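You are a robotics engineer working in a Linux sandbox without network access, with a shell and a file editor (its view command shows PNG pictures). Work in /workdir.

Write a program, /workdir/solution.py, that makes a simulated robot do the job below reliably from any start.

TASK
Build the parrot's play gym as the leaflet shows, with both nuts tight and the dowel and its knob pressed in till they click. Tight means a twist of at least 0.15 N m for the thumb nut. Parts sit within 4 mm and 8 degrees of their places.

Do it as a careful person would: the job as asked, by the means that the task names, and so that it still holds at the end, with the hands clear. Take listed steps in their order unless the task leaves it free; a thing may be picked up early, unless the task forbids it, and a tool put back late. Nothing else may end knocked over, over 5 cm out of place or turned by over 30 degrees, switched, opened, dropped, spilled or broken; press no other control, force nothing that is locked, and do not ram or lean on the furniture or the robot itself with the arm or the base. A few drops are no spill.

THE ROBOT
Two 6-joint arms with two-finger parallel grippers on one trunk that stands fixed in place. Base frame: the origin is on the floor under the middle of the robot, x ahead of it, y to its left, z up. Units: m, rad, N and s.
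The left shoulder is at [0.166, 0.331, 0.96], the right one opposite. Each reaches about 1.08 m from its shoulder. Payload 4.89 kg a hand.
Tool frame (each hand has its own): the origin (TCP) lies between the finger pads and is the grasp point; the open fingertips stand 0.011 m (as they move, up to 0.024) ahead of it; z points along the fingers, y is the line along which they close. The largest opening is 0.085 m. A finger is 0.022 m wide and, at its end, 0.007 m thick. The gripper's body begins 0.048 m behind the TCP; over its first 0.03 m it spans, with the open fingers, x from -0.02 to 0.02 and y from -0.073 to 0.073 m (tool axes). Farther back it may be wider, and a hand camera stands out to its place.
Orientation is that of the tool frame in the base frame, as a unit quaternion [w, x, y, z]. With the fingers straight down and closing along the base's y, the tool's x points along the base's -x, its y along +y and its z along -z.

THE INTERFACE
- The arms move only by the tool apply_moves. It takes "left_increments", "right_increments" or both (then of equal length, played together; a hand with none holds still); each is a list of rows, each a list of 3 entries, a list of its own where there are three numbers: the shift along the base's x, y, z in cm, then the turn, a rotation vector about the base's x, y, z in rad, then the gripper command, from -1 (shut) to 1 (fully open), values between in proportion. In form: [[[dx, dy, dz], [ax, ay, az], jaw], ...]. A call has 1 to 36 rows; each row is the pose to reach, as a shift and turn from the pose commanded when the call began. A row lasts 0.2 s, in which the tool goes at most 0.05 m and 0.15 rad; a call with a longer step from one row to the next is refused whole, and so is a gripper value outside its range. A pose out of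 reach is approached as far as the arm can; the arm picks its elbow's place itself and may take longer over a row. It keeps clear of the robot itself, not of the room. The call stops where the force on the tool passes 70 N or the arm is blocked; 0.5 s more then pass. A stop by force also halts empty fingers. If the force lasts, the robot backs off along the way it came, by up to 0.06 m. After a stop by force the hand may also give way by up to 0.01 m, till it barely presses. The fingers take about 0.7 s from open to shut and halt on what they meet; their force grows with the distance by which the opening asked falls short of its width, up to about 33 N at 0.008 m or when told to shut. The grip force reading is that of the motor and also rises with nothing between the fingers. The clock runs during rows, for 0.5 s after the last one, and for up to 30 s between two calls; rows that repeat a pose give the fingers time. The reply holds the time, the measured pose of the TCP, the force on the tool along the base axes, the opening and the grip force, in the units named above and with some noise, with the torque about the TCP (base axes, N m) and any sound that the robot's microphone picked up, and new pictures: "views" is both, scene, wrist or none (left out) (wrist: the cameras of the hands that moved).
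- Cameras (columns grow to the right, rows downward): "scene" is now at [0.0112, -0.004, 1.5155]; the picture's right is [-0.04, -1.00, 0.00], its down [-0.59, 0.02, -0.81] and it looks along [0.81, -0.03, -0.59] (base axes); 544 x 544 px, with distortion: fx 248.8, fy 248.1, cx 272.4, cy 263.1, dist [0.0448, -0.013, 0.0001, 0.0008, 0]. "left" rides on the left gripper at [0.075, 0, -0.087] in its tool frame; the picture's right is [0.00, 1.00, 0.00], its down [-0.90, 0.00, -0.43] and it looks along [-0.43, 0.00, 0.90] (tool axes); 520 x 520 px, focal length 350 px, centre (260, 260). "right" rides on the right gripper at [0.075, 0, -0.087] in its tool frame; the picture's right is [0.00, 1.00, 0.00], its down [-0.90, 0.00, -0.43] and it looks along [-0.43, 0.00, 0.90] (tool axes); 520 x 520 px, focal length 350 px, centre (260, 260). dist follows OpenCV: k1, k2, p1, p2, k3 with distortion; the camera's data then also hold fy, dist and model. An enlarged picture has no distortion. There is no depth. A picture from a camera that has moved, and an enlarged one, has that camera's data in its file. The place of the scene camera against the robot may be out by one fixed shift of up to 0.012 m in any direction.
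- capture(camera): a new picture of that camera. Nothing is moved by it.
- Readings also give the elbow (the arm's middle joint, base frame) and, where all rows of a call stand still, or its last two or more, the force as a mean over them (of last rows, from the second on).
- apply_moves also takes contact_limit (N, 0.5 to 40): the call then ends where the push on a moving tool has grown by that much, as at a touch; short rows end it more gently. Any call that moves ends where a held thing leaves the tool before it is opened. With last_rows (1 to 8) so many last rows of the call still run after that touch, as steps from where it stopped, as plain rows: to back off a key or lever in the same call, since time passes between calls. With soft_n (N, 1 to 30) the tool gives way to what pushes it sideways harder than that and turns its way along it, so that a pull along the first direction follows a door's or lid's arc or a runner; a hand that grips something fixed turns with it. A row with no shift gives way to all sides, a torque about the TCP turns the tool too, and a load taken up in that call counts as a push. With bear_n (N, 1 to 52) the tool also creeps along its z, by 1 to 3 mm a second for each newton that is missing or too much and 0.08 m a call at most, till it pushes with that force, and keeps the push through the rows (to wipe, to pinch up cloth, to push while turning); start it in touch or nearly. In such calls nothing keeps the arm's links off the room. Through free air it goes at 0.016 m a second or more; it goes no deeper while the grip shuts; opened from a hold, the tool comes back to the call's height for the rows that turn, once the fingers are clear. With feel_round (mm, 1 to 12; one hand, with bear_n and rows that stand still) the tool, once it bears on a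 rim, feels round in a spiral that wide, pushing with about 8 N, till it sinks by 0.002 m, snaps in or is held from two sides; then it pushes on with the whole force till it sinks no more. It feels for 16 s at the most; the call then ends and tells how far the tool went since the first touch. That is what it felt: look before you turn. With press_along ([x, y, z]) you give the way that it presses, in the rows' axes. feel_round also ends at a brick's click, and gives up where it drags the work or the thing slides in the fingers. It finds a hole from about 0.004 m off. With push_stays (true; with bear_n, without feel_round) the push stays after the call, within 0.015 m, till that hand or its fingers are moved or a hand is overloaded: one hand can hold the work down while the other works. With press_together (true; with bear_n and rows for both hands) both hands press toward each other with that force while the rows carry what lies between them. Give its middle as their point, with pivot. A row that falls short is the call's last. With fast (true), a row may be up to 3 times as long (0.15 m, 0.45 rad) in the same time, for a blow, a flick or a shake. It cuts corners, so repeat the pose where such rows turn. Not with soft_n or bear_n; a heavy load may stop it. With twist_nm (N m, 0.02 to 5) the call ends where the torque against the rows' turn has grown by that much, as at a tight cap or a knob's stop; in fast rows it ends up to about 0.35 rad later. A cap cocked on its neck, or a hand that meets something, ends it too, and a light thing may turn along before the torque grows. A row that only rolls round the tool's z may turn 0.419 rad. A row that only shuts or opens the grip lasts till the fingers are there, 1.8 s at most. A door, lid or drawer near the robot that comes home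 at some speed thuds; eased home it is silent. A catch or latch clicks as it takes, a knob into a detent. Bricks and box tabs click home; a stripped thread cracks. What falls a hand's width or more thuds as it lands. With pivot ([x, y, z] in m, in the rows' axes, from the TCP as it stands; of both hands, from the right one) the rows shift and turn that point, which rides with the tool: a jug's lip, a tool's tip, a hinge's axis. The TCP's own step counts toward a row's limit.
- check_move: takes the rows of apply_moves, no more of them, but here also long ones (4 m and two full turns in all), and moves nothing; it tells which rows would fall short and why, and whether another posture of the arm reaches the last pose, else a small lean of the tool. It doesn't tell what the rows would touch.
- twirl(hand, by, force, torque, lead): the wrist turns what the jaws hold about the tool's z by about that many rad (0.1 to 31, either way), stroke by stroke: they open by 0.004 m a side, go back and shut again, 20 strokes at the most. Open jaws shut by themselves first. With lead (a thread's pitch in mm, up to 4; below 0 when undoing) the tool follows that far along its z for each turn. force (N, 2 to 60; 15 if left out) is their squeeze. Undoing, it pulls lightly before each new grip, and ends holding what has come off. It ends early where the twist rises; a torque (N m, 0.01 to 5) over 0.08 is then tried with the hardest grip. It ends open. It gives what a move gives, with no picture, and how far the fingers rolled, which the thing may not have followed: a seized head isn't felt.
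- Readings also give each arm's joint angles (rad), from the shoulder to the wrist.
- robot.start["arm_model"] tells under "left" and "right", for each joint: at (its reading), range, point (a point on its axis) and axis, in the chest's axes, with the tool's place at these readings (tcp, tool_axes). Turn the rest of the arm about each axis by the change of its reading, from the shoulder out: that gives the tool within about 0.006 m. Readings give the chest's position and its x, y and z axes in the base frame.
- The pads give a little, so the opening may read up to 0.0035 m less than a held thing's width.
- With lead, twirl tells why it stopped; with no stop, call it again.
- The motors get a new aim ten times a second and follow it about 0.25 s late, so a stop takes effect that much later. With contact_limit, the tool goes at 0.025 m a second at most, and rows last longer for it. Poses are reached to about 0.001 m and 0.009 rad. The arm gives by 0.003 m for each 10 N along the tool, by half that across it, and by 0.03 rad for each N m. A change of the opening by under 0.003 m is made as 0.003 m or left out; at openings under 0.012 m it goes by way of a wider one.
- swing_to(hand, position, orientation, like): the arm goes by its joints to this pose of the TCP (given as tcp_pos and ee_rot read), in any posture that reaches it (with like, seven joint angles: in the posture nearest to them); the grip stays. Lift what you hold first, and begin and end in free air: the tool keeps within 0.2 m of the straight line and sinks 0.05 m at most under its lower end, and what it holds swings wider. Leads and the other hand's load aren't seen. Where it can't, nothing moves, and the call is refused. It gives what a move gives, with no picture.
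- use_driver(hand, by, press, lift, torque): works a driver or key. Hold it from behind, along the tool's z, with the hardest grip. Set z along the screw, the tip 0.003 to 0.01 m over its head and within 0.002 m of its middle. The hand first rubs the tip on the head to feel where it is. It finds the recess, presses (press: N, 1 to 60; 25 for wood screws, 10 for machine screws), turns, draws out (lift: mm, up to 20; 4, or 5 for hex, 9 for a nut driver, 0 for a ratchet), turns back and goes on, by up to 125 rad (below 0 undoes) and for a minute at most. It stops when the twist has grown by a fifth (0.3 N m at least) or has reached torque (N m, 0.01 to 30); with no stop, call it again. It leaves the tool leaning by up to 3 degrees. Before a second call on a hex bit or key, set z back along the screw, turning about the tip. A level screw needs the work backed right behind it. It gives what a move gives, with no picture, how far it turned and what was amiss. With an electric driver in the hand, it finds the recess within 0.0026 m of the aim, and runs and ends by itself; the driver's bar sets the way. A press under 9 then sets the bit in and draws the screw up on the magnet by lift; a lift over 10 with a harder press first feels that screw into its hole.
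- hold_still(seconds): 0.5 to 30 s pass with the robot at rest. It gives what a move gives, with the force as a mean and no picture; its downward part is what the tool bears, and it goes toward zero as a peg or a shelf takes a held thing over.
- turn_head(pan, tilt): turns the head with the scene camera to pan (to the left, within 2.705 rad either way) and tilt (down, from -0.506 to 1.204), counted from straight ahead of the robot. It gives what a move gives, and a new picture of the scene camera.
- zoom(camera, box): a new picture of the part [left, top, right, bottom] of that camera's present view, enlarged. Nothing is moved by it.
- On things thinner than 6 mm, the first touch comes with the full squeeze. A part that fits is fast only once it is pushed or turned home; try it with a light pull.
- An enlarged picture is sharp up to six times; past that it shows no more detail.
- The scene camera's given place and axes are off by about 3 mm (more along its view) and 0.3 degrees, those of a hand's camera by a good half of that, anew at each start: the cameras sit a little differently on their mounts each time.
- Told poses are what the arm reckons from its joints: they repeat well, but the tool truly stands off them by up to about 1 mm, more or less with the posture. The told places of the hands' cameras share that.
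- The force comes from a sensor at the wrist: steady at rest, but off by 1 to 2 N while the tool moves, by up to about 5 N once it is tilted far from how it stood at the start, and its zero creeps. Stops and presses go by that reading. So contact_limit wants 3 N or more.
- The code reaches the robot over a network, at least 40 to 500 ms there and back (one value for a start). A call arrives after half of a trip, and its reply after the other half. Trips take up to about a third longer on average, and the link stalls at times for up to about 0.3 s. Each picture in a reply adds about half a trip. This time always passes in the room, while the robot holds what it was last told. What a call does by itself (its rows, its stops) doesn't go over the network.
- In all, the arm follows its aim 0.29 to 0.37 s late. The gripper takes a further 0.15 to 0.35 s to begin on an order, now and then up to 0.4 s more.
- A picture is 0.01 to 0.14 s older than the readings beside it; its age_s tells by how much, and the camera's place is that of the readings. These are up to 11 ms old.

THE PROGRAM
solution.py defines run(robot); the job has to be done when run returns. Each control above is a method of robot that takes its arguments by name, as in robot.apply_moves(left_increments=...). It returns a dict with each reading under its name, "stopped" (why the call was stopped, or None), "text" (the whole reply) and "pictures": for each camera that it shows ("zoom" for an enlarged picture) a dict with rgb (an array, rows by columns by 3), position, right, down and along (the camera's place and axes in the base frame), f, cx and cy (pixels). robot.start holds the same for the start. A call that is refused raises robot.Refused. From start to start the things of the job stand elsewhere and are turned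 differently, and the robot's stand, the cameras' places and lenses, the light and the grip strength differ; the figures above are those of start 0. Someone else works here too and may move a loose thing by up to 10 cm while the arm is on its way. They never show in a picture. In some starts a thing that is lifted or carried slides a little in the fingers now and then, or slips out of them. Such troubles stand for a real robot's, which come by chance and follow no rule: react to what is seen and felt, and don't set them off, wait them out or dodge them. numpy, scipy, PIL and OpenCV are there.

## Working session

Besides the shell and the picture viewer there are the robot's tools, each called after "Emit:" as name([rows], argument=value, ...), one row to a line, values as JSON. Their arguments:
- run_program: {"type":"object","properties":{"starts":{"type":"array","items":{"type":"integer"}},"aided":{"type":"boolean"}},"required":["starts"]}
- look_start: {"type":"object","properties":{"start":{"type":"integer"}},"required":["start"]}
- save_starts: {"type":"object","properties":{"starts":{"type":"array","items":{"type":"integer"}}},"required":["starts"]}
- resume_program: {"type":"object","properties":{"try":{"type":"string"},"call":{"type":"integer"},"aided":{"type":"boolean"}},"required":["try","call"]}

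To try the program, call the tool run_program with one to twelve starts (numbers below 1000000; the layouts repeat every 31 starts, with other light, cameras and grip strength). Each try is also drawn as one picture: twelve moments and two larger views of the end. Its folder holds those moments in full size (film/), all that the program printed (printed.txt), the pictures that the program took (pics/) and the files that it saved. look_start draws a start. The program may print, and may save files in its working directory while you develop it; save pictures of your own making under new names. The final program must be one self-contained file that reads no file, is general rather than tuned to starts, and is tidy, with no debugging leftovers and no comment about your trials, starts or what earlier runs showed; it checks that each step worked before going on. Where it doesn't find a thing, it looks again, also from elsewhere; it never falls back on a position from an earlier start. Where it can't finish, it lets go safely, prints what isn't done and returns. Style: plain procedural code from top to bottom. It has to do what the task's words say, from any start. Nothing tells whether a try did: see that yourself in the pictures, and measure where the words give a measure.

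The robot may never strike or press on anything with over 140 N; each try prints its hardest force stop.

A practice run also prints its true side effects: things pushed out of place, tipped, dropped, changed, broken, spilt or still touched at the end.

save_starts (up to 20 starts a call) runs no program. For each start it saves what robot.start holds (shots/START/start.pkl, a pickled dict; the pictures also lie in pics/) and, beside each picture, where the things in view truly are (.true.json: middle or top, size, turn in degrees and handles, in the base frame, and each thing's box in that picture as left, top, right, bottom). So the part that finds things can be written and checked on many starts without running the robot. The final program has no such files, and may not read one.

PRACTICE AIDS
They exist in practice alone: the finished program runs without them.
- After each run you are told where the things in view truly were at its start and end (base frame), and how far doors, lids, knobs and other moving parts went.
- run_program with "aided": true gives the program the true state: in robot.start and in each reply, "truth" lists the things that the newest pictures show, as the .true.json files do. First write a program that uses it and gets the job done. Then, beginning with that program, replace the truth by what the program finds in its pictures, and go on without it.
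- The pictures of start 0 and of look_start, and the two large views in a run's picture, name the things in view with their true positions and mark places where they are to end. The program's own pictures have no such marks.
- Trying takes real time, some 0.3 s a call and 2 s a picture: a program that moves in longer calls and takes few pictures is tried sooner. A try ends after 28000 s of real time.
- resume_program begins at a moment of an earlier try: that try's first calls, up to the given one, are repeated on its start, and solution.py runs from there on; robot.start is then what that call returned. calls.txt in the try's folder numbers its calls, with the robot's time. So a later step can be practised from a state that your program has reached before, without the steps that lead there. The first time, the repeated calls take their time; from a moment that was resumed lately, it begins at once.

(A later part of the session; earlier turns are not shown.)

```bash
cd /workdir; cat src/75_looking.py
```

```text
# ---------------------------------------------------------------- looking again

def sight(view, name):
    """Measure a thing anew about where it is believed to stand; False if it isn't there."""
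    thing = THINGS[name]
    moves = MOVES[:2] if len(KINDS[thing["kind"]]["turns"]) == ROUND and lean(thing["T"]) % 179 < 5 else FLAT_MOVES
    starts = search(thing["shape"], [thing["T"]], view, moves, (0.006, 0.006, 0.003), MM, solids([name]))
    T, score = likeliest([likeness(name, T, view, moves) for T in [thing["T"]] + starts])
    if score < FOUND or farthest(thing["shape"], T, thing["T"]) > 0.004 and score < SURE:
        return False
    if thing["on"] == "rack":
        settle("rack", shifted(THINGS["rack"]["T"], (T - thing["T"])[:3, 3]))
    thing["T"] = T
    return True


def vantage(hand, points, unlike):
    """Tool poses from which the hand's camera has the points in sight, and not along the line unlike; best first."""
    others, found, target = solids(), [], (points.min(0) + points.max(0)) / 2
    distance = 0.2 + 0.7 * np.linalg.norm(points - target, axis=1).max()
    for yaw, pitch, farther in itertools.product(range(-180, 180, 30), (-45, -25, 0, 20, 45), (0, 0.1)):
        T = viewpoint(hand, target, distance + farther, yaw, pitch)
        view = lens(hand, T)
        cost = pose_costs(hand, T, 0.0) + abs(pitch + 25) / 25 + 10 * farther
        if cost < np.inf and unit(target - view["T"][:3, 3]) @ unlike < 0.85:
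            found.append((cost + 12 * (1 - in_sight(view, points[::1 + len(points) // 40], others).mean()), T))
    return (T for _, T in sorted(found, key=lambda pair: pair[0])
            if hand_room(hand, T, FULL_OPENING, others, 0.025) >= 0.025)


def look_at(points, unlike=0 * Z):
    """A hand's picture of some points, or None if neither hand can get one."""
    for hand in sorted(HANDS, key=lambda hand: (hand == "left") != (points[:, 1].mean() > 0)):
        for T in itertools.islice(vantage(hand, points, unlike), 3) if held_by(hand) is None else ():
            park(other(hand))
            if route(hand, T):
                travel(hand, T)
                return look(hand, points, 0.06)
    return None


def look_round():
    """The head's pictures of the table with both arms out of the way, marked where they differ from the kept ones."""
    for hand in HANDS:
        park(hand)
    tiles = list(table_tiles())
    for view, before in zip(tiles, JOB["tiles"]):
        change = np.log((blurred(view, 1)[0] + 6) / (blurred(before, 1)[0] + 6))
        changed = (np.abs(change - np.median(change, (0, 1))).max(2) > 0.09).astype(np.uint8)
        changed = cv2.morphologyEx(changed, cv2.MORPH_OPEN, np.ones((2, 2)))
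        view["changed"] = cv2.morphologyEx(changed, cv2.MORPH_CLOSE, np.ones((13, 13))) > 0
    return tiles


def hidden_places(name):
    """Places on the table to search from above: first the last known one, then what the head can't see."""
    low, high = JOB["table outline"].min(0) + 0.05, JOB["table outline"].max(0) - 0.05
    spots = box(np.arange(low[0], min(high[0], 1.16), 0.02), np.arange(low[1], high[1], 0.02), [0])
    spots[:, 2] = level_under(spots) + 0.012
    others = solids([name])
    spots = spots[[all(near_depth(shape, T, spot[None], MM) > 0 for shape, T, _ in others) for spot in spots]]
    worth = np.where(in_sight(lens("scene"), spots, others), 0.03, 1.0)
    if THINGS[name]["last"] is not None:
        worth *= 1 + 20 * np.exp(-np.linalg.norm(spots[:, :2] - THINGS[name]["last"][:2, 3], axis=1) / 0.08)
    near = np.linalg.norm(spots[:, None, :2] - spots[:, :2], axis=2) < 0.11
    for _ in range(14):
        best = (near @ worth).argmax()
        yield spots[near[best]]
        worth[near[best]] *= 0.01


def usual_places(name):
    """Where a lost part may be without lying loose: where it was, at its seat or in the rack."""
    thing = THINGS[name]
    if thing["last"] is None:
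        return []
    period = KINDS[thing["kind"]]["rests"][0][1] if "dowel" in thing["mates"] else 0
    return ([thing["last"]] + [seat_pose(name, thing["stop"]) @ spin(Z, yaw) for yaw in np.arange(0, period or 1, 15)]
            + ([rack_pose(name)] if name in RACK_PLACES else []))


def confirm(name, guesses, first):
    """Check poses found in one view against a second view; the two together tell how high and how tipped it lies."""
    shape, others = THINGS[name]["shape"], solids([name])
    middle = apply(guesses[0], shape["middle"])
    ray = unit(middle - first["T"][:3, 3])
    second = look_at(apply(guesses[0], shape["skin"]), ray)
    if second is None:
        return None, 0.0

    def fit(T, moves):
        T = refine(shape, T, [first, second], moves, others, reaches=(5, 3, 2, 1.2, 0.7))[0]
        scores = [likeness(name, T, view, MOVES, [0.3 * MM] * 3 + [0.002] * 3)[1] for view in (first, second)]
        sunk = apply(T, shape["cloud"])[:, 2].min() < JOB["table"] - 0.003
        return T, 0.0 if sunk else np.sqrt(np.prod(scores)) + 0.07 * (moves is FLAT_MOVES)

    fits = [fit(T, FLAT_MOVES) for T in guesses]
    for T in guesses:
        length = T[:3, (shape["high"] - shape["low"]).argmax()]
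        across = unit(np.cross(ray, length))
        tipped = [turned(turned(T, length * roll, middle), across * tip, middle)
                  for tip in np.arange(-0.7, 0.7, 0.005 / shape["size"]) for roll in (0, -0.35, 0.35)]
        shifts, spans = np.c_[[ray, length, across], np.zeros((3, 3))], (0.06, 0.2 * shape["size"], 0.003)
        fits += [fit(U, MOVES) for U in search(shape, tipped, second, shifts, spans, 2 * MM, others, 4)]
    return likeliest(fits)


def locate(name, tiles):
    """Search for a part in the head's pictures, then from above with the hands' cameras; False if it isn't found."""
    thing = THINGS[name]
    thing.update(last=thing["last"] if thing["T"] is None else thing["T"], T=None, on=None, done=False, doubt=False,
                 sought=True)
    middle = thing["shape"]["middle"]
    for views in itertools.chain([tiles], ([look_at(place)] for place in hidden_places(name))):
        finds = [(*fit, view) for view in views if view
                 for fit in find_in(view, name) + [likeness(name, T, view) for T in usual_places(name)]]
        finds = sorted((find for find in finds if find[1] > 0.5 * FOUND), key=lambda find: -find[1])
        for _ in range(3):
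            if not finds:
                break
            best, _, view = finds[0]
            close = [np.linalg.norm(apply(T, middle) - apply(best, middle)) < 0.04 for T, _, _ in finds]
            T, score = confirm(name, [find[0] for find, near in zip(finds, close) if near and find[2] is view][:3], view)
            if score > FOUND + 0.1:
                in_rack = name in RACK_PLACES and farthest(thing["shape"], T, rack_pose(name)) < 0.008
                thing.update(T=T, sought=False, on="rack" if in_rack else "base" if over_seat(name, T) else None)
                return True
            finds = [find for find, near in zip(finds, close) if not near]
    return False


def locate_board(name):
    """Find the base or the rack again, with all that stands on it."""
    board, riders = THINGS[name], [thing for thing in THINGS.values() if thing["on"] == name]
    places = [inverse(board["T"]) @ thing["T"] for thing in riders]
    before = board["T"]
    for thing in riders + [board]:
        thing["T"] = None
    try:
        board["shape"] = loaded_rack() if name == "rack" else board["shape"]
        find_board(name, look("scene", box((0.5, 1.4), (-0.8, 0.8), [JOB["table"]])))
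    finally:
        board.update(shape=shapes()[name], doubt=False, T=before if board["T"] is None else board["T"])
        for thing, place in zip(riders, places):
            thing["T"] = board["T"] @ place


def take_stock():
    """Look round, and find anew whatever is missing, in doubt or no longer where it was; returns the pictures."""
    tiles = look_round()
    for name in [*BOARDS, *ORDER]:
        thing = THINGS[name]
        if thing["T"] is None or thing["hand"] or thing["doubt"] and name not in BOARDS:
            continue
        view, pixels = max(((view, outline(thing["shape"], thing["T"], view, solids([name]))["pixels"]) for view in tiles),
                           key=lambda pair: len(pair[1]))
        if thing["doubt"] or len(pixels) > 15 and view["changed"][tuple(pixels.astype(int).T[::-1])].mean() > 0.3:
            T, score = likeness(name, thing["T"], view)
            thing["doubt"] |= score < (SURE if name in BOARDS else FOUND) or farthest(thing["shape"], T, thing["T"]) > 0.004
        if thing["doubt"] and name in BOARDS:
            locate_board(name)
    for name in ORDER:
        thing = THINGS[name]
        if thing["doubt"] and thing["done"]:
            view = look_at(apply(thing["T"], thing["shape"]["skin"]))
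            thing.update(done=view is None or inspect(view, name), doubt=False)
        if thing["doubt"] or thing["T"] is None and not thing["sought"]:
            locate(name, tiles)
    return tiles


# ---------------------------------------------------------------- measuring at the seat

def fit_in_hand(view, name):
    """See how the part sits between the pads: as it was taken, slid down, or swung round as well."""
    thing, others = THINGS[name], solids()
    start, closing = view["tool"] @ thing["in_hand"], view["tool"][:3, 1]
    up = unit(Z - closing * closing[2])
    moves = np.kron(np.eye(2), [np.cross(closing, up), up, closing])[[0, 1, 5, 2, 3, 4]]

    def best_fit(guesses, trust, doubt):
        fits = [refine(thing["shape"], T, [view], moves, others, trust) for T in guesses]
        return likeliest([(start, 0.0)] + [(T, share * count / (count + 5) - doubt) for T, share, count in fits])

    lowered = [shifted(start, -up * drop) for drop in np.arange(0.002, 0.032, 0.0025)]
    fits = [best_fit([start], (1.2 * MM, 0.2 * MM, 0.003, 0.7 * MM, 0.003, 0.003), 0.0),
            best_fit(lowered, (0.5 * MM, 2 * MM, 0.002, 0.7 * MM, 0.003, 0.003), 0.06)]
    if likeliest(fits)[1] < 0.83:
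        swung = [turned(T, closing * angle, view["tool"][:3, 3])
                 for T in [start] + lowered[1::3] for angle in np.radians(np.arange(-45, 46, 3))]
        fits.append(best_fit(search(thing["shape"], swung, view, moves[:2], (0.006, 0.004), MM, others, 8),
                             (4 * MM, 4 * MM, 0.05, 0.7 * MM, 0.02, 0.02), 0.17))
    T = likeliest(fits)[0]
    thing.update(T=T, in_hand=inverse(view["tool"]) @ T)


def fit_base(view, held=()):
    """Measure the base anew if enough of it is in the view; False if it isn't where it was."""
    base, others = THINGS["base"], solids(["base"]) + list(held)
    starts = [base["T"]] + search(base["shape"], [base["T"]], view, FLAT_MOVES, (0.009, 0.009, 0.004), 1.5 * MM, others)
    fits = [refine(base["shape"], T, [view], FLAT_MOVES, others, (3 * MM, 3 * MM, 0.01), (4, 2.5, 1.5, 0.8, 0.5))
            for T in starts]
    T, share, count = max(fits, key=lambda fit: fit[1] + 0.05 * (fit is fits[0]))
    if count >= 60 and share > 0.5:
        settle("base", T)
    base["doubt"] = count >= 60 and share <= 0.5
    return not base["doubt"]


def fit_mate(view, name, held=()):
    """Measure how a built-in part stands and leans across the line of sight."""
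    thing = THINGS[name]
    foot = thing["T"][:3, 3]
    across = unit(np.cross(Z, foot - view["T"][:3, 3]))
    axis = np.cross(across, Z)
    moves = np.array([[*np.cross(foot - apply(thing["T"], thing["shape"]["middle"]), axis), *axis], [*across, 0, 0, 0]])
    T, share, count = refine(thing["shape"], thing["T"], [view], moves, solids([name]) + list(held), (0.008, 0.6 * MM),
                             (3, 1.5, 1, 0.7, 0.5))
    if count >= 20 and share > 0.35:
        thing["T"] = T


def over_seat(name, T):
    """Whether the part, at this pose, is at its seat or on the way into it."""
    offset = (T - seat_pose(name))[:3, 3]
    return lean(T) < 10 and np.linalg.norm(offset[:2]) < 0.005 and offset[2] < THINGS[name]["entry"] + 0.004


def inspect(view, name):
    """Measure how a part sits at its seat; True if it is home, False if it is askew or isn't there."""
    thing = THINGS[name]
    fit_base(view)
    seat, trust = seat_pose(name), (0.7 * MM, 0.7 * MM, 2 * MM, 0.02, 0.02, 0.03)
    fits = [likeness(name, shifted(seat, Z * height), view, MOVES, trust)
            for height in np.arange(0, thing["entry"] + 0.006, 0.003)]
    T, score = max(fits, key=lambda fit: fit[1] + 0.05 * (fit is fits[0]))
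    if score < FOUND:
        thing.update(last=seat, T=None, on=None)
        return False
    home = abs(T[2, 3] - seat[2, 3]) < 2.8 * MM and np.linalg.norm(turn_between(T, seat)) < np.radians(6)
    thing.update(T=seat if home else T, on="base")
    return home
```

```bash
cd /workdir; cat src/90_job.py src/30_vision.py
```

```text
# ---------------------------------------------------------------- the job

def fetch(name):
    """Pick the part up with a grip that takes it to its seat, or else bring it nearer to that; True if it is held."""
    if THINGS[name]["T"] is None:
        THINGS[name]["sought"] = False
        raise Mishap(f"the {name} is nowhere to be seen")
    plan = plan_move(name, solids([name])) or plan_shift(name, source_site(name, solids([name])))
    if plan is None and not drag(name):
        for thing in THINGS.values():
            if thing["T"] is not None and not thing["on"] and thing["kind"] in KINDS:
                thing["doubt"] = np.linalg.norm((thing["T"] - THINGS[name]["T"])[:3, 3]) < 0.08
        raise Mishap(f"there is no grip for the {name}")
    if plan and take(name, plan) and not plan["final"]:
        lay_down(name, plan["target"]["T"])
    return THINGS[name]["hand"] is not None


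def seated(name):
    """Whether the part is in its seat, and wants no more than to be made fast."""
    thing = THINGS[name]
    return (thing["on"] == "base" and short_of_seat(name) < thing["stop"] + 0.0028
            and (thing["stop"] > 0 or np.linalg.norm(turn_between(thing["T"], seat_pose(name))) < np.radians(6)))


def advance(name, mishaps):
    """Bring the part one stage nearer to being built in; True once it is seen to be."""
    thing = THINGS[name]
    if thing["hand"]:
        seat = seat_site(name)
        plan = mishaps % 2 and choose_grip(seat, seat)
        if not plan:
            put_aside(name)
            return False
        regard_as(name, plan)
    elif not seated(name) and not fetch(name):
        return False
    if thing["hand"]:
        insert(name)
    if thing["hand"] or not thing["fast"]:
        make_fast(name)
    at_hand = [hand for hand in HANDS if gap_between(tool(hand), PARKED[hand]) > 0.5]
    if not (at_hand and inspect(look(at_hand[0]), name)):
        view = look_at(apply(seat_pose(name), thing["shape"]["skin"]))
        if not (view and inspect(view, name)):
            thing["fast"] = False
            raise Mishap(f"the {name} is not at home in its seat")
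    if thing["stop"] > 0 and not thing["fast"]:
        raise Mishap(f"the {name} is not fast")
    return True


def fetch_early(name):
    """Bring a loose part nearer now if the parts that go in before it would bar the way to it."""
    thing = THINGS[name]
    for _ in range(6):
        try:
            if thing["hand"]:
                put_aside(name)
            if thing["on"] or thing["T"] is None:
                return
            later = plan_move(name, foreseen(name, meanwhile=False))
            if later and later["cost"] < AWKWARD:
                return
            plan = plan_move(name, solids([name]), straight=False)
            if later and (plan is None or plan["cost"] + 2 > later["cost"]) or not (plan or drag(name)):
                return
            if plan and take(name, plan):
                lay_down(name, plan["target"]["T"])
                return
        except Mishap as mishap:
            print(mishap)
            take_stock()


def build_in(name):
    """Keep at a part until it is built in; False if mishaps keep that from it."""
    mishaps = 0
    for _ in range(16):
        try:
            if advance(name, mishaps):
                THINGS[name]["done"] = True
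                return True
        except Mishap as mishap:
            print(mishap)
            mishaps += 1
            if mishaps > 7:
                break
            take_stock()
    return False


def build():
    survey()
    for name in ORDER:
        fetch_early(name)
    for _ in range(len(ORDER) + 8):
        JOB["tiles"] = take_stock()
        undone = [name for name in ORDER if not THINGS[name]["done"]]
        if not undone or not build_in(undone[0]):
            return


def clear_away():
    """Lay down what is still held and take the hands out of the way."""
    for hand in HANDS:
        if held_by(hand):
            put_aside(held_by(hand))
        park(hand)


def run(robot):
    set_up(robot)
    for stage in (build, clear_away):
        try:
            stage()
        except (Mishap, robot.Refused) as trouble:
            print(trouble)
    undone = [name for name in ORDER if not THINGS[name]["done"]]
    print("Not built in: " + ", ".join(undone) if undone else "The play gym is built.")
# ---------------------------------------------------------------- fitting shapes to pictures

def project(view, points):
    """Pixels and depths of points."""
    p = (np.asarray(points, float) - view["T"][:3, 3]) @ view["T"][:3, :3]
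    depth = np.maximum(p[..., 2], 1e-3)
    return p[..., :2] / depth[..., None] * view["f"] + view["centre"], depth


def on_level(view, pixels, z):
    """Where the rays through these pixels meet the level z."""
    xy = (np.asarray(pixels, float) - view["centre"]) / view["f"]
    rays = np.concatenate([xy, np.ones_like(xy[..., :1])], -1) @ view["T"][:3, :3].T
    return view["T"][:3, 3] + rays * ((z - view["T"][2, 3]) / np.minimum(rays[..., 2], -1e-3))[..., None]


def in_sight(view, points, others, margin=4):
    """Which points lie in the picture with none of the other solids before them."""
    pixels, _ = project(view, points)
    height, width = view["rgb"].shape[:2]
    seen = ((pixels > margin) & (pixels < [width - margin, height - margin])).all(1)
    eye = view["T"][:3, 3]
    for shape, T, grow in list(others) + view["before"]:
        middle = apply(T, shape["middle"])
        ray = points - eye
        share = np.clip(ray @ (middle - eye) / (ray * ray).sum(1), 0, 1)
        near = seen & (np.linalg.norm(eye + share[:, None] * ray - middle, axis=1) < shape["size"] + grow)
        if near.any():
            back = inverse(T)
            seen[near] = ~hidden(shape, apply(back, points[near]), apply(back, eye), grow=grow)
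    return seen


def outline(shape, T, view, others=()):
    """The shape's edges as the view should show them: points, pixels, normals, and which are its rim."""
    eye = apply(inverse(T), view["T"][:3, 3])
    to_eye = unit(eye - shape["points"])
    front_a, front_b = [(shape[face] * to_eye).sum(1) for face in ("face_a", "face_b")]
    rim = (front_a > 0) != (front_b > 0)
    keep = rim | (~shape["smooth"] & (np.minimum(front_a, front_b) > 0.12) & (shape["radius"] == 0))
    across = unit(np.cross(shape["tangent"], to_eye))
    across *= np.where((across * (shape["face_a"] + shape["face_b"])).sum(1) < 0, -1, 1)[:, None]
    keep &= np.abs((shape["tangent"] * to_eye).sum(1)) < 0.97
    points = (shape["points"] + shape["radius"][:, None] * across)[keep]
    clear = ~hidden(shape, points, eye, shape["owner"][keep], -0.1 * MM)
    points = apply(T, points)
    clear &= in_sight(view, points, others)
    points = points[clear]
    pixels, depth = project(view, points)
    run = unit(project(view, points + 1e-4 * shape["tangent"][keep][clear] @ T[:3, :3].T)[0] - pixels)
    return dict(points=points, pixels=pixels, normals=run[:, ::-1] * [1, -1], scale=view["f"] / depth,
                rim=(rim & (shape["owner"] >= 0))[keep][clear])


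def contrast(change, colour):
    """A change of colour as it counts for an edge: shade counts less than hue."""
    level = np.linalg.norm(colour, axis=-1, keepdims=True) + 1e-3
    shade = (change * colour).sum(-1, keepdims=True) * colour / level ** 2
    return (0.5 * shade + 1.6 * (change - shade)) / (level + 40)


def blurred(view, sigma):
    key = ("blur", max(0.7, round(sigma * 2) / 2))
    if key not in view:
        view[key] = cv2.GaussianBlur(view["rgb"].astype(np.float32), (0, 0), key[1])
    return view[key], key[1]


def edge_offsets(view, edges, reach):
    """For each edge sample: how far along its normal (m) the picture's edge lies, and how sure that is."""
    if not len(edges["points"]):
        return np.zeros(0), np.zeros(0)
    scale = np.median(edges["scale"])
    image, sigma = blurred(view, min(0.2 * reach * scale, 2.5))
    half = max(reach * scale, 2.0)
    steps = np.arange(-int(half * 2) - 3, int(half * 2) + 4) * 0.5
    line = edges["pixels"][:, None] + steps[None, :, None] * edges["normals"][:, None]
    side = (edges["normals"][:, ::-1] * [1, -1])[:, None] * max(1.0, 0.6 * MM * scale)
    profile = sum(cv2.remap(image, (line + k * side).astype(np.float32), None, cv2.INTER_LINEAR,
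                            borderMode=cv2.BORDER_REPLICATE) for k in (-1, 0, 1)) / 3
    colour = profile.mean(1, keepdims=True)
    strength = np.linalg.norm(contrast(profile[:, 4:] - profile[:, :-4], colour), axis=2) * np.hypot(sigma, 1.3)
    left, mid, right = strength[:, :-2], strength[:, 1:-1], strength[:, 2:]
    steps = steps[3:-3]
    worth = np.where((mid >= left) & (mid > right), mid, 0) * np.exp(-0.5 * (steps / half) ** 2)
    rows, best = np.arange(len(worth)), worth.argmax(1)
    a, b, c = left[rows, best], mid[rows, best], right[rows, best]
    offset = steps[best] + 0.25 * (a - c) / np.minimum(a - 2 * b + c, -1e-9)
    sure = np.clip((worth[rows, best] - 0.015) / 0.05, 0, 1)
    return np.where(sure > 0, offset, 0) / edges["scale"], sure


def pixel_rates(view, points, moves, about):
    """How the points' pixels run with each move (a shift and a turn about a point)."""
    start = project(view, points)[0]
    return np.stack([project(view, points + 1e-5 * (move[:3] + np.cross(move[3:], points - about)))[0] - start
                     for move in moves], -1) / 1e-5


def moved(T, moves, amounts, about):
    total = amounts @ moves
    return shifted(turned(T, total[3:], about), total[:3])


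def edge_rates(view, edges, moves, about):
    """How far each edge sample runs along its normal with each move."""
    return np.einsum("ni,nik->nk", edges["normals"] / edges["scale"][:, None],
                     pixel_rates(view, edges["points"], moves, about))


def edge_terms(view, edges, reach):
    """The offsets of the picture's edges within a reach (mm), their weights and their slack."""
    offsets, sure = edge_offsets(view, edges, reach * MM)
    return offsets, sure * np.where(edges["rim"], 1, 0.7), np.maximum(0.35 * reach * MM, 0.7 / edges["scale"])


def robust_step(rates, offsets, sure, slack, trust, amounts):
    """The step that best explains the offsets, strays counting little; and which of them it explains."""
    step = np.zeros(len(trust))
    for _ in range(6):
        weight = sure / (1 + ((offsets - rates @ step) / slack) ** 2) ** 2 / (0.8 * MM) ** 2
        step = np.linalg.solve(rates.T @ (weight[:, None] * rates) + np.diag(trust ** -2.0),
                               rates.T @ (weight * offsets) - amounts / trust ** 2)
    return step, (sure > 0.2) & (np.abs(offsets - rates @ step) < np.maximum(0.5 * MM, 1.5 * slack))


def refine(shape, T, views, moves, others=(), trust=None, reaches=(2.0, 1.2, 0.7, 0.5)):
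    """Slide the shape along the moves till its edges lie on the pictures'.

    trust gives, for each move, how far (m or rad) the first pose is expected to be out.
    Returns the pose, the share of its edges that were found, and how many were looked for."""
    about, amounts, start = apply(T, shape["middle"]), np.zeros(len(moves)), T
    trust = np.full(len(moves), 0.2) if trust is None else np.asarray(trust)
    for reach in reaches:
        outlines = [(view, outline(shape, T, view, others)) for view in views]
        if sum(len(edges["points"]) for _, edges in outlines) < 8:
            return T, 0.0, 0
        terms = [(edge_rates(view, edges, moves, about), *edge_terms(view, edges, reach)) for view, edges in outlines]
        step, hits = robust_step(*map(np.concatenate, zip(*terms)), trust, amounts)
        amounts += step
        T = moved(start, moves, amounts, about)
    return T, hits.mean(), len(hits)


def edge_maps(view, sigma):
    """How strongly each pixel looks like an edge, for eight directions."""
    key = ("edges", max(1.0, round(sigma * 2) / 2))
    if key not in view:
        image, fine = blurred(view, 0.5 * key[1])
        gx, gy = [contrast(cv2.Sobel(image, -1, k, 1 - k) / 4, image) * np.hypot(fine, 1.3) for k in (1, 0)]
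        xx, xy, yy = (gx * gx).sum(2), (gx * gy).sum(2), (gy * gy).sum(2)
        angles = np.arange(8) * np.pi / 8
        power = [np.sqrt(np.abs(np.cos(a) ** 2 * xx + np.sin(2 * a) * xy + np.sin(a) ** 2 * yy)) for a in angles]
        view[key] = np.array([cv2.GaussianBlur(np.clip((power[k] - 1.5 * power[k - 4]) / 0.09, 0, 1)
                                               .astype(np.float32), (0, 0), 0.6 * key[1]) for k in range(8)])
    return view[key]


def search(shape, guesses, view, moves, spans, step, others=(), keep=3):
    """The best poses among the guesses, each tried on a grid of moves (spans and step in m)."""
    levers = [1.0 if np.any(move[:3]) else shape["size"] for move in moves]
    axes = [np.arange(-np.ceil(s / step), np.ceil(s / step) + 1) * step / l for s, l in zip(spans, levers)]
    grid = np.stack(np.meshgrid(*axes, indexing="ij"), -1).reshape(-1, len(moves))
    results = []
    for T in guesses:
        edges = outline(shape, T, view, others)
        if len(edges["points"]) < 8:
            continue
        few = np.linspace(0, len(edges["points"]) - 1, min(len(edges["points"]), 160)).astype(int)
        about = apply(T, shape["middle"])
        maps = edge_maps(view, step * view["f"] / project(view, about)[1])
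        rates = pixel_rates(view, edges["points"][few], moves, about).astype(np.float32)
        spots = (edges["pixels"][few, :, None] + 0.5 + rates @ grid.T.astype(np.float32)).astype(int)
        way = np.round(np.arctan2(*edges["normals"][few].T[::-1]) * 8 / np.pi).astype(int) % 8
        score = maps[way[:, None], spots[:, 1].clip(0, maps.shape[1] - 1),
                     spots[:, 0].clip(0, maps.shape[2] - 1)].sum(0) / (len(few) + 10)
        for _ in range(1 + (keep - 1) // len(guesses)):
            best = grid[score.argmax()]
            results.append((score.max(), moved(T, moves, best, about)))
            score[np.linalg.norm((grid - best) * levers, axis=1) < 2.5 * step] = 0
    return [T for _, T in sorted(results, key=lambda r: -r[0])[:keep]]
```

```bash
cd /workdir; cat src/70_planning.py src/80_handling.py
```

```text
# ---------------------------------------------------------------- choosing grips

@functools.lru_cache(maxsize=None)
def grips(kind_name):
    """The ways to hold a kind of part: tool poses in the part's frame, their widths and their costs."""
    shape, found = shapes()[kind_name], []
    aside = 2 if kind_name == "nut" else 7           # a nut's knurled rim creeps off the edge of a pad
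    offsets = np.array(list(itertools.product((0, -aside, aside), [0], (3.5, 5, 7, 11, 17))))
    pad = box(np.arange(-10, 11, 2.5), (1, -1), -np.arange(1, 37, 2.5))
    for point, closing, width, extra in KINDS[kind_name]["pinches"]:
        down = unit(closing * closing[2] - Z)
        for angle in range(-180, 180, 10):
            start = frame(np.cross(closing, down), closing, down, np.array(point) * MM) @ spin(Y, angle)
            touch, bite = [depth_outside(shape, apply(start, (offsets[:, None] + pad * [1, y, 1]).reshape(-1, 3) * MM))
                           .min(1).reshape(len(offsets), -1) < 0 for y in (width / 2 - 0.4, width / 2 + 0.9)]
            for offset, touched in zip(offsets[~bite.any(1)], touch[~bite.any(1)]):
                if touched.sum() >= 4:
                    spread = np.sqrt(pad[touched][:, [0, 2]].var(0).sum())
                    found.append((start @ pose(offset * MM - Z * reach_of_tips(width * MM)), width * MM,
                                  extra + 4 / (spread + 0.5) + 0.03 * abs(offset[0]) + 1.5 / offset[2]))
    return [np.array(column) for column in zip(*found)]


def grips_of(name):
    """The ways to hold a part; while it is held, only the one."""
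    thing = THINGS[name]
    if thing["hand"] is None:
        return grips(thing["kind"])
    return inverse(thing["in_hand"])[None], np.array([thing["width"]]), np.zeros(1)


def pose_costs(hand, at, lift):
    """How awkward tool poses are, from which the tool must also rise by lift; inf where out of reach."""
    stance = posture(hand, at)
    stretch = np.maximum(stance["stretch"], posture(hand, shifted(at, Z * lift))["stretch"])
    tilt = np.degrees(np.arccos(np.clip(-at[..., 2, 2], -1, 1)))
    cost = ((tilt / 50) ** 2 + np.maximum(0, stretch - 0.775) / 0.04 + 0.15 * np.abs(stance["roll"])
            + 0.8 * np.maximum(0, at[..., 2, 0]))
    return np.where((stretch < MAX_STRETCH - 0.002) & (tilt < 76), cost, np.inf)


def foreseen(name, meanwhile=True):
    """What will stand about when this part's turn comes; with meanwhile, also what stands about until then."""
    earlier = [part for part in ORDER[:ORDER.index(name)] if not THINGS[part]["done"]]
    return (solids([name] + ([] if meanwhile else earlier))
            + [(THINGS[part]["shape"], seat_pose(part), 0.0) for part in earlier])


def site(name, T, lift, others):
    """A pose among other solids at which the part is to be taken or left, with a first cost of each grip and turn."""
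    thing, (held, widths, _) = THINGS[name], grips_of(name)
    flips = KINDS[thing["kind"]]["flips"][:None if lean(T) > 45 or thing["hand"] else 1]
    at = np.vstack([T @ KINDS[thing["kind"]]["turns"] @ flip for flip in flips])[None] @ held[:, None]
    lowest = (at[..., 2, 3] + reach_of_tips(widths)[:, None] * at[..., 2, 2] - 0.011 * np.abs(at[..., 2, 0])
              - ((widths[:, None] + FINGER_GAP) / 2 + 0.007) * np.abs(at[..., 2, 1]))
    floor = apply(T, thing["shape"]["cloud"])[:, 2].min()
    if thing["kind"] in ("perch", "rung"):
        floor = level_under(at[..., :3, 3] + 0.02 * at[..., :3, 2])
    over_floor = (lowest - floor) / MM
    usable = (over_floor > 1.5) & (at[..., 2, 2] < -0.2)
    costs = {hand: np.full(usable.shape, np.inf) for hand in HANDS}
    for hand in [thing["hand"]] if thing["hand"] else HANDS:
        costs[hand][usable] = pose_costs(hand, at[usable], lift) + 0.5 * np.maximum(0, 2.5 - over_floor[usable])
    return dict(name=name, T=T, lift=lift, others=others, at=at, costs=costs, hovers={})


def way_out(hand, at, opening, part, others, spare=AMPLE_ROOM):
    """A clear way for the open hand from the part: the pose where it ends and its clearance."""
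    best = (None, 0.0)
    for way in (-at[:3, 2], unit(Z - at[:3, 2]), Z):
        least = spare
        for distance in np.arange(0.012, 0.2, 0.012):
            U = shifted(at, way * distance)
            least = hand_room(hand, U, opening, others, least) if in_reach(hand, U) else 0.0
            if least <= best[1] or min(room(shape, U, part, 2 * MM) for shape in hand_shapes(in_mm(opening))) < 2 * MM:
                break
            if distance > 0.03 and all(hand_room(hand, U, o, part + others, 0.01) >= 0.01 for o in (0.0, opening)):
                best = U, least
                break
        if best[1] >= spare:
            break
    return best


def access(hand, place, at, width):
    """For the tool pose at which a part is held at a site: where the empty hand hovers, and the least clearance."""
    opening, others = width + FINGER_GAP, place["others"]
    part = [(THINGS[place["name"]]["shape"], place["T"], 0.0)]
    if min(room(hand_shapes(in_mm(o))[1], at, part, 2 * MM) for o in (width, opening)) < 2 * MM:
        return None, 0.0
    spare = hand_room(hand, at, opening, others, AMPLE_ROOM)
    for height in np.linspace(0, place["lift"], int(place["lift"] / 0.015) + 2):
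        if spare > LEAST_ROOM:
            spare = hand_room(hand, shifted(at, Z * height), width, others, spare)
    return way_out(hand, at, opening, part, others, spare) if spare > LEAST_ROOM else (None, 0.0)


def check_site(place, hand, grip, turn):
    """Add to a first cost what the lack of room makes of it."""
    hover, spare = access(hand, place, place["at"][grip, turn], grips_of(place["name"])[1][grip])
    place["hovers"][hand, grip, turn] = hover
    place["costs"][hand][grip, turn] += (AMPLE_ROOM - spare) / (3 * MM) if spare > LEAST_ROOM else np.inf


def totals(source, target):
    own = grips_of(source["name"])[2]
    return np.array([own + source["costs"][hand].min(1) + target["costs"][hand].min(1) for hand in HANDS])


def choose_grip(source, target, patience=8000):
    """The best hand and grip to bring the part from one site to the other, or None."""
    _, widths, own = grips_of(source["name"])
    total, best = totals(source, target), None
    for count in range(patience):
        side, grip = np.unravel_index(total.argmin(), total.shape)
        if total[side, grip] >= (best["cost"] - 0.01 * count if best else np.inf):
            break
        hand = HANDS[side]
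        keys = [(hand, grip, place["costs"][hand][grip].argmin()) for place in (source, target)]
        unchecked = [(place, key) for place, key in zip((source, target), keys) if key not in place["hovers"]]
        if unchecked:
            check_site(unchecked[-1][0], *unchecked[-1][1])
            total[side, grip] = own[grip] + source["costs"][hand][grip].min() + target["costs"][hand][grip].min()
        else:
            best = dict(hand=hand, cost=total[side, grip], width=widths[grip], source=source, target=target,
                        hover=source["hovers"][keys[0]], take=source["at"][keys[0][1:]],
                        leave=target["at"][keys[1][1:]])
    return best


def free_spots(name, others, count):
    """Roomy places on the table or on the bare base, where both hands can get at a part."""
    spots = box(np.arange(0.6, 0.95, 0.025), np.arange(-0.35, 0.36, 0.025), [0])
    spots[:, 2] = level_under(spots)
    spare = np.array([cv2.pointPolygonTest(JOB["table outline"], tuple(spot[:2]), True) - 0.03 for spot in spots])
    for shape, T, _ in others:
        rim = cv2.convexHull(apply(T, shape["cloud"])[:, :2].astype(np.float32))
        apart = np.array([-cv2.pointPolygonTest(rim, tuple(spot[:2]), True) for spot in spots])
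        spare = np.minimum(spare, np.abs(apart) if shape is shapes()["base"] else apart)
    base = THINGS["base"]
    if THINGS[name]["shape"]["size"] < 0.05:
        holes = apply(base["T"], base["shape"]["points"][base["shape"]["owner"] < 0])
        spare = np.minimum(spare, np.linalg.norm(spots[:, None, :2] - holes[:, :2], axis=2).min(1) + 0.005)
    spare[np.linalg.norm(apply(inverse(base["T"]), spots)[:, None, :2] / MM - CUP_HOLES, axis=2).min(1) < 25] = 0
    far = np.hypot(spots[:, 0] - 0.06, np.abs(spots[:, 1]) + 0.42)
    worth, chosen = np.where(spare > 0.022, np.minimum(spare, 0.045) - 0.12 * far, -np.inf), []
    while len(chosen) < count and worth.max() > -np.inf:
        chosen.append(spots[worth.argmax()])
        worth[np.linalg.norm(spots - chosen[-1], axis=1) < 0.06] = -np.inf
    return chosen


def rest_sites(name):
    """Sites at which the part can be laid down for a while."""
    thing, others = THINGS[name], foreseen(name)
    if name == "perch":
        for y in (-0.02, 0.01, -0.06):
            T = THINGS["base"]["T"] @ pose((-0.07, y, BASE_TOP * MM)) @ spin(Z, 90)
            if room(thing["shape"], shifted(T, Z * 0.006), others, 0.005) >= 0.005:
                yield site(name, T, LIFT_OFF, others)
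    ways = resting(thing)[1:] if thing["kind"] in ("post", "dowel") else [
        way for way in resting(thing, thing["kind"] == "side") if lean(way[0]) < lean(thing["T"]) + 45]
    for spot, (rest, period) in itertools.product(free_spots(name, others, 6), ways):
        for yaw in np.arange(0, period or 1, 30):
            T = pose(spot) @ spin(Z, yaw) @ rest
            feet = apply(T, thing["shape"]["cloud"])
            steady = (level_under(feet) == spot[2]).all() and all(on_table(p, 0.03) for p in feet[::1 + len(feet) // 40])
            if steady and room(thing["shape"], shifted(T, Z * 0.008), others, 0.007) >= 0.007:
                yield site(name, T, LIFT_OFF, others)


def seat_pose(name, height=0.0):
    """Where the part belongs, raised by a height, going by how the base and its mates truly stand."""
    thing, base = THINGS[name], THINGS["base"]["T"]
    T = base @ shifted(thing["seat"], Z * height)
    mates = [THINGS[mate] for mate in thing["mates"]]
    if not mates or not all(mate["done"] for mate in mates):
        return T
    anchors = [(thing["seat"][0, 3], mate["seat"][1, 3], thing["seat"][2, 3] + height) for mate in mates]
    found = np.array([apply(mate["T"] @ inverse(mate["seat"]), anchor) for mate, anchor in zip(mates, anchors)])
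    yaw = np.degrees(np.arctan2(*(found[0] - found[-1])[1::-1])) - 90 if len(mates) > 1 else heading(T)
    return pose([*found.mean(0)[:2], T[2, 3]]) @ spin(Z, yaw)


def plan_detour(name, source, seat, best=None):
    """A plan that lays the part down where a better grip can be had, if that beats the best so far."""
    bounds = [(totals(source, rest).min() + totals(rest, seat).min(), rest) for rest in rest_sites(name)]
    for bound, rest in sorted(bounds, key=lambda pair: pair[0])[:25]:
        if bound >= (best["cost"] - (not best["final"]) if best else np.inf):
            break
        first = choose_grip(source, rest, 800)
        second = first and choose_grip(rest, seat, 800)
        if second and (best is None or first["cost"] + second["cost"] < best["cost"]):
            best = dict(first, final=False, cost=first["cost"] + second["cost"])
    return best


def plan_shift(name, source=None):
    """A plan that lays the part down in the open and as near to upright as can be, to go on from there."""
    def bound(rest):
        return totals(source or rest, rest).min() + lean(rest["T"]) / 15

    plans = (choose_grip(source or rest, rest, 800) for rest in sorted(rest_sites(name), key=bound)[:25])
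    return next((dict(plan, final=False) for plan in plans if plan), None)


def seat_site(name):
    """The part's seat as a site; a nut's grip has to leave the arm a good swing clockwise."""
    seat = site(name, seat_pose(name), THINGS[name]["entry"] + HOVER, foreseen(name, meanwhile=False))
    for costs in seat["costs"].values() if THINGS[name]["kind"] == "nut" else ():
        ahead = np.cumprod([np.roll(costs < np.inf, k, axis=1) for k in range(8)], axis=0).sum(0)
        costs[:] = np.where(ahead > 3, costs + 0.25 * (8 - ahead), np.inf)
    return seat


def source_site(name, others):
    thing = THINGS[name]
    return site(name, thing["T"], thing["entry"] + HOVER if thing["on"] else LIFT_OFF, others)


def plan_move(name, others, straight=True):
    """How to fetch the part from among these solids to its seat, or else to a place from where that can be done."""
    source, seat = source_site(name, others), seat_site(name)
    best = choose_grip(source, seat) if straight else None
    best = best and dict(best, final=True)
    if best is None or best["cost"] > AWKWARD:
        best = plan_detour(name, source, seat, best)
    return best


def fingertip_poses(points, edge):
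    """Poses (hand, tool pose) with the shut fingertips on one of the points, the most upright first.

    edge is how far from their middle, towards their lower edge, they are to touch."""
    poses = [(hand, pointing(point, yaw, pitch) @ pose((-edge * (pitch > 0), 0, -reach_of_tips(0.0))))
             for hand in HANDS for point in points for yaw in range(-180, 180, 15) for pitch in range(0, 72, 4)]
    costs = np.array([pose_costs(hand, T, LIFT_OFF) + 40 * T[2, 2] for hand, T in poses])
    return [poses[k] for k in np.argsort(costs) if costs[k] < np.inf]


def slides(name):
    """Clear ways for a loose part over the level on which it lies, those that end best for a grip first."""
    shape, T, others = THINGS[name]["shape"], THINGS[name]["T"], solids([name])
    middle, foot, found = apply(T, shape["middle"]), apply(T, shape["cloud"])[:, 2].min(), []
    beside = [solid for solid in others if apply(solid[1], solid[0]["cloud"])[:, 2].max() > foot + 0.004]
    need = room(shape, T, beside, 0.003) - MM
    shifts = [0 * X, *lathe([(0.03, 0), (0.06, 0), (0.1, 0)], 12)]
    for shift, yaw in list(itertools.product(shifts, (0, 0.6, -0.6, 1.2, -1.2)))[1:]:
        path = [shifted(turned(T, share * yaw * Z, middle), share * shift) for share in np.linspace(0, 1, 21)]
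        if (on_table(middle + shift, 0.05) and level_under(middle + shift) == level_under(middle)
                and all(room(shape, U, beside, 0.003) >= need for U in path[::-1])):
            end = site(name, path[-1], LIFT_OFF, others)
            found.append((min(totals(end, end).min(), 30) - 150 * room(shape, path[-1], beside, 0.04) + abs(yaw), path, end))
    return [way[1:] for way in sorted(found, key=lambda way: way[0])]


def plan_drag(name):
    """How to slide a part that no grip can lift to where one can: the hand, its poses and where the part ends."""
    shape, T, others = THINGS[name]["shape"], THINGS[name]["T"], solids([name])
    skin = apply(T, shape["skin"])
    tops = skin[(depth_outside(shape, apply(inverse(T), skin - 0.004 * Z)).min(1) < -0.003)
                & (depth_outside(shape, apply(inverse(T), skin + MM * Z)).min(1) > 0.8 * MM)]
    tops = tops[np.argsort(tops @ [1, 1, 0])][len(tops) // 10::1 + len(tops) // 5]

    def clear(hand, at):
        return in_reach(hand, at) and hand_room(hand, at, 0.0, others, 0.003) >= 0.003

    touches, fallback = [touch for touch in fingertip_poses(tops, 0.01) if clear(*touch)], None
    for path, end in slides(name)[:40]:
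        for hand, at in touches[::1 + len(touches) // 100]:
            poses = [U @ inverse(T) @ at for U in path]
            if all(clear(hand, U) for U in poses[::-2] + [shifted(poses[k], Z * LIFT_OFF) for k in (0, -1)]):
                if choose_grip(end, end, 500):
                    return hand, poses, path[-1]
                fallback = fallback or (hand, poses, path[-1])
                break
    return fallback


# ---------------------------------------------------------------- taking and placing

def feel_along(hand, poses, limit):
    """Run through poses until the tool meets something; True if it did."""
    return play(hand, poses, contact_limit=limit) is not None


def take(name, plan):
    """Pick the part up; False if it lies otherwise than was planned for."""
    hand, thing, source = plan["hand"], THINGS[name], plan["source"]
    JOB["jaw"][hand] = min(plan["width"] + FINGER_GAP, JOB["jaw"][hand])
    travel(hand, plan["hover"])
    if not sight(look(hand), name):
        thing["doubt"] = THINGS[thing["on"] or name]["doubt"] = True
        raise Mishap(f"the {name} is not where it was")
    change = thing["T"] @ inverse(source["T"])
    at, hover = change @ plan["take"], change @ plan["hover"]
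    if gap_between(at, plan["take"]) > 0.04:
        if not in_reach(hand, at) or access(hand, dict(source, T=thing["T"], others=solids([name])), at, plan["width"])[0] is None:
            return False
    JOB["jaw"][hand] = plan["width"] + FINGER_GAP
    glide(hand, line(tool(hand), hover) + [hover] * 2)
    if not feel_along(hand, line(hover, at, 0.005) + [at], 7):
        set_jaw(hand, 0.0)
    width = float(reading(hand, "opening"))
    if JOB["jaw"][hand] == 0 and -0.004 < width - plan["width"] < 0.002:
        thing.update(hand=hand, width=width,
                     in_hand=inverse(tool(hand)) @ at @ inverse(plan["leave"]) @ plan["target"]["T"])
        if not feel_along(hand, line(at, shifted(at, Z * source["lift"]), 0.004), 18):
            thing["on"] = None
            return True
    thing.update(hand=None, doubt=True)
    set_jaw(hand, plan["width"] + FINGER_GAP)
    go_straight(hand, hover)
    raise Mishap(f"the fingers did not get the {name} up")


def size_up(hand, name, built_in):
    """Measure the held part, and what it is to go onto, in one picture."""
    thing, view = THINGS[name], look(hand)
    fit_in_hand(view, name)
    held = [(thing["shape"], thing["T"], MM)]
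    if built_in and not fit_base(view, held):
        raise Mishap("the base is not where it was")
    for mate in thing["mates"] if built_in else ():
        fit_mate(view, mate, held)


def line_up(hand, name, goal, height, built_in):
    """Carry the part to a height over its goal, with a look on the way in case it has slid down."""
    thing = THINGS[name]
    travel(hand, drawn_in(hand, goal(height + SLIDE) @ inverse(thing["in_hand"])))
    size_up(hand, name, built_in)
    for _ in range(3):
        T = goal(height) @ inverse(thing["in_hand"])
        if not in_reach(hand, shifted(T, -0.003 * T[:3, 2])):
            raise Mishap(f"the {name} has shifted too far in the fingers")
        over = shifted(T, Z * max(0.0, tool(hand)[2, 3] - T[2, 3]) / 2)
        if feel_along(hand, line(tool(hand), over, 0.005) + line(over, T, 0.005) + [T], 6):
            go_straight(hand, shifted(tool(hand), Z * 0.015))
        size_up(hand, name, built_in)
        if farthest(thing["shape"], goal(height), thing["T"]) < 2 * MM:
            return
    raise Mishap(f"the {name} cannot be lined up")


def lower(hand, name, goal, top, entry, limit):
    """Lower the part towards its goal until it meets something; returns how far it stays short."""
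    thing, heights, height = THINGS[name], [top, top], top
    while height > -4 * MM:
        height -= 1.3 * MM if height < 6 * MM or -5 * MM < height - entry < 3 * MM else 3.5 * MM
        heights.append(height)
    feel_along(hand, [goal(height) @ inverse(thing["in_hand"]) for height in heights], limit)
    return thing["T"][2, 3] - goal(0.0)[2, 3]


def let_go(hand, name):
    """Open the fingers and draw the hand away from the part."""
    thing = THINGS[name]
    thing.update(hand=None, last=thing["T"])
    opening = thing["width"] + FINGER_GAP
    set_jaw(hand, opening)
    away = way_out(hand, tool(hand), opening, [(thing["shape"], thing["T"], 0.0)], solids([name]))[0]
    go_straight(hand, shifted(tool(hand), -0.05 * tool(hand)[:3, 2]) if away is None else away, 0.012)


def lay_down(name, T):
    """Put the held part down at a resting pose."""
    thing, hand = THINGS[name], THINGS[name]["hand"]

    def goal(height):
        return shifted(T, Z * height)

    line_up(hand, name, goal, HOVER, False)
    lower(hand, name, goal, HOVER, 0.0, 3.5)
    let_go(hand, name)
    thing["T"] = T


def regard_as(name, plan):
    """Of the held part's like turns, go by the one that the plan has chosen."""
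    THINGS[name]["in_hand"] = inverse(plan["leave"]) @ plan["target"]["T"]
    check_hold(plan["hand"])


def put_aside(name):
    """Lay the held part down wherever its grip allows."""
    plan = plan_shift(name)
    if plan is None:
        raise Mishap(f"there is no place to lay the {name} down")
    regard_as(name, plan)
    lay_down(name, plan["target"]["T"])
```

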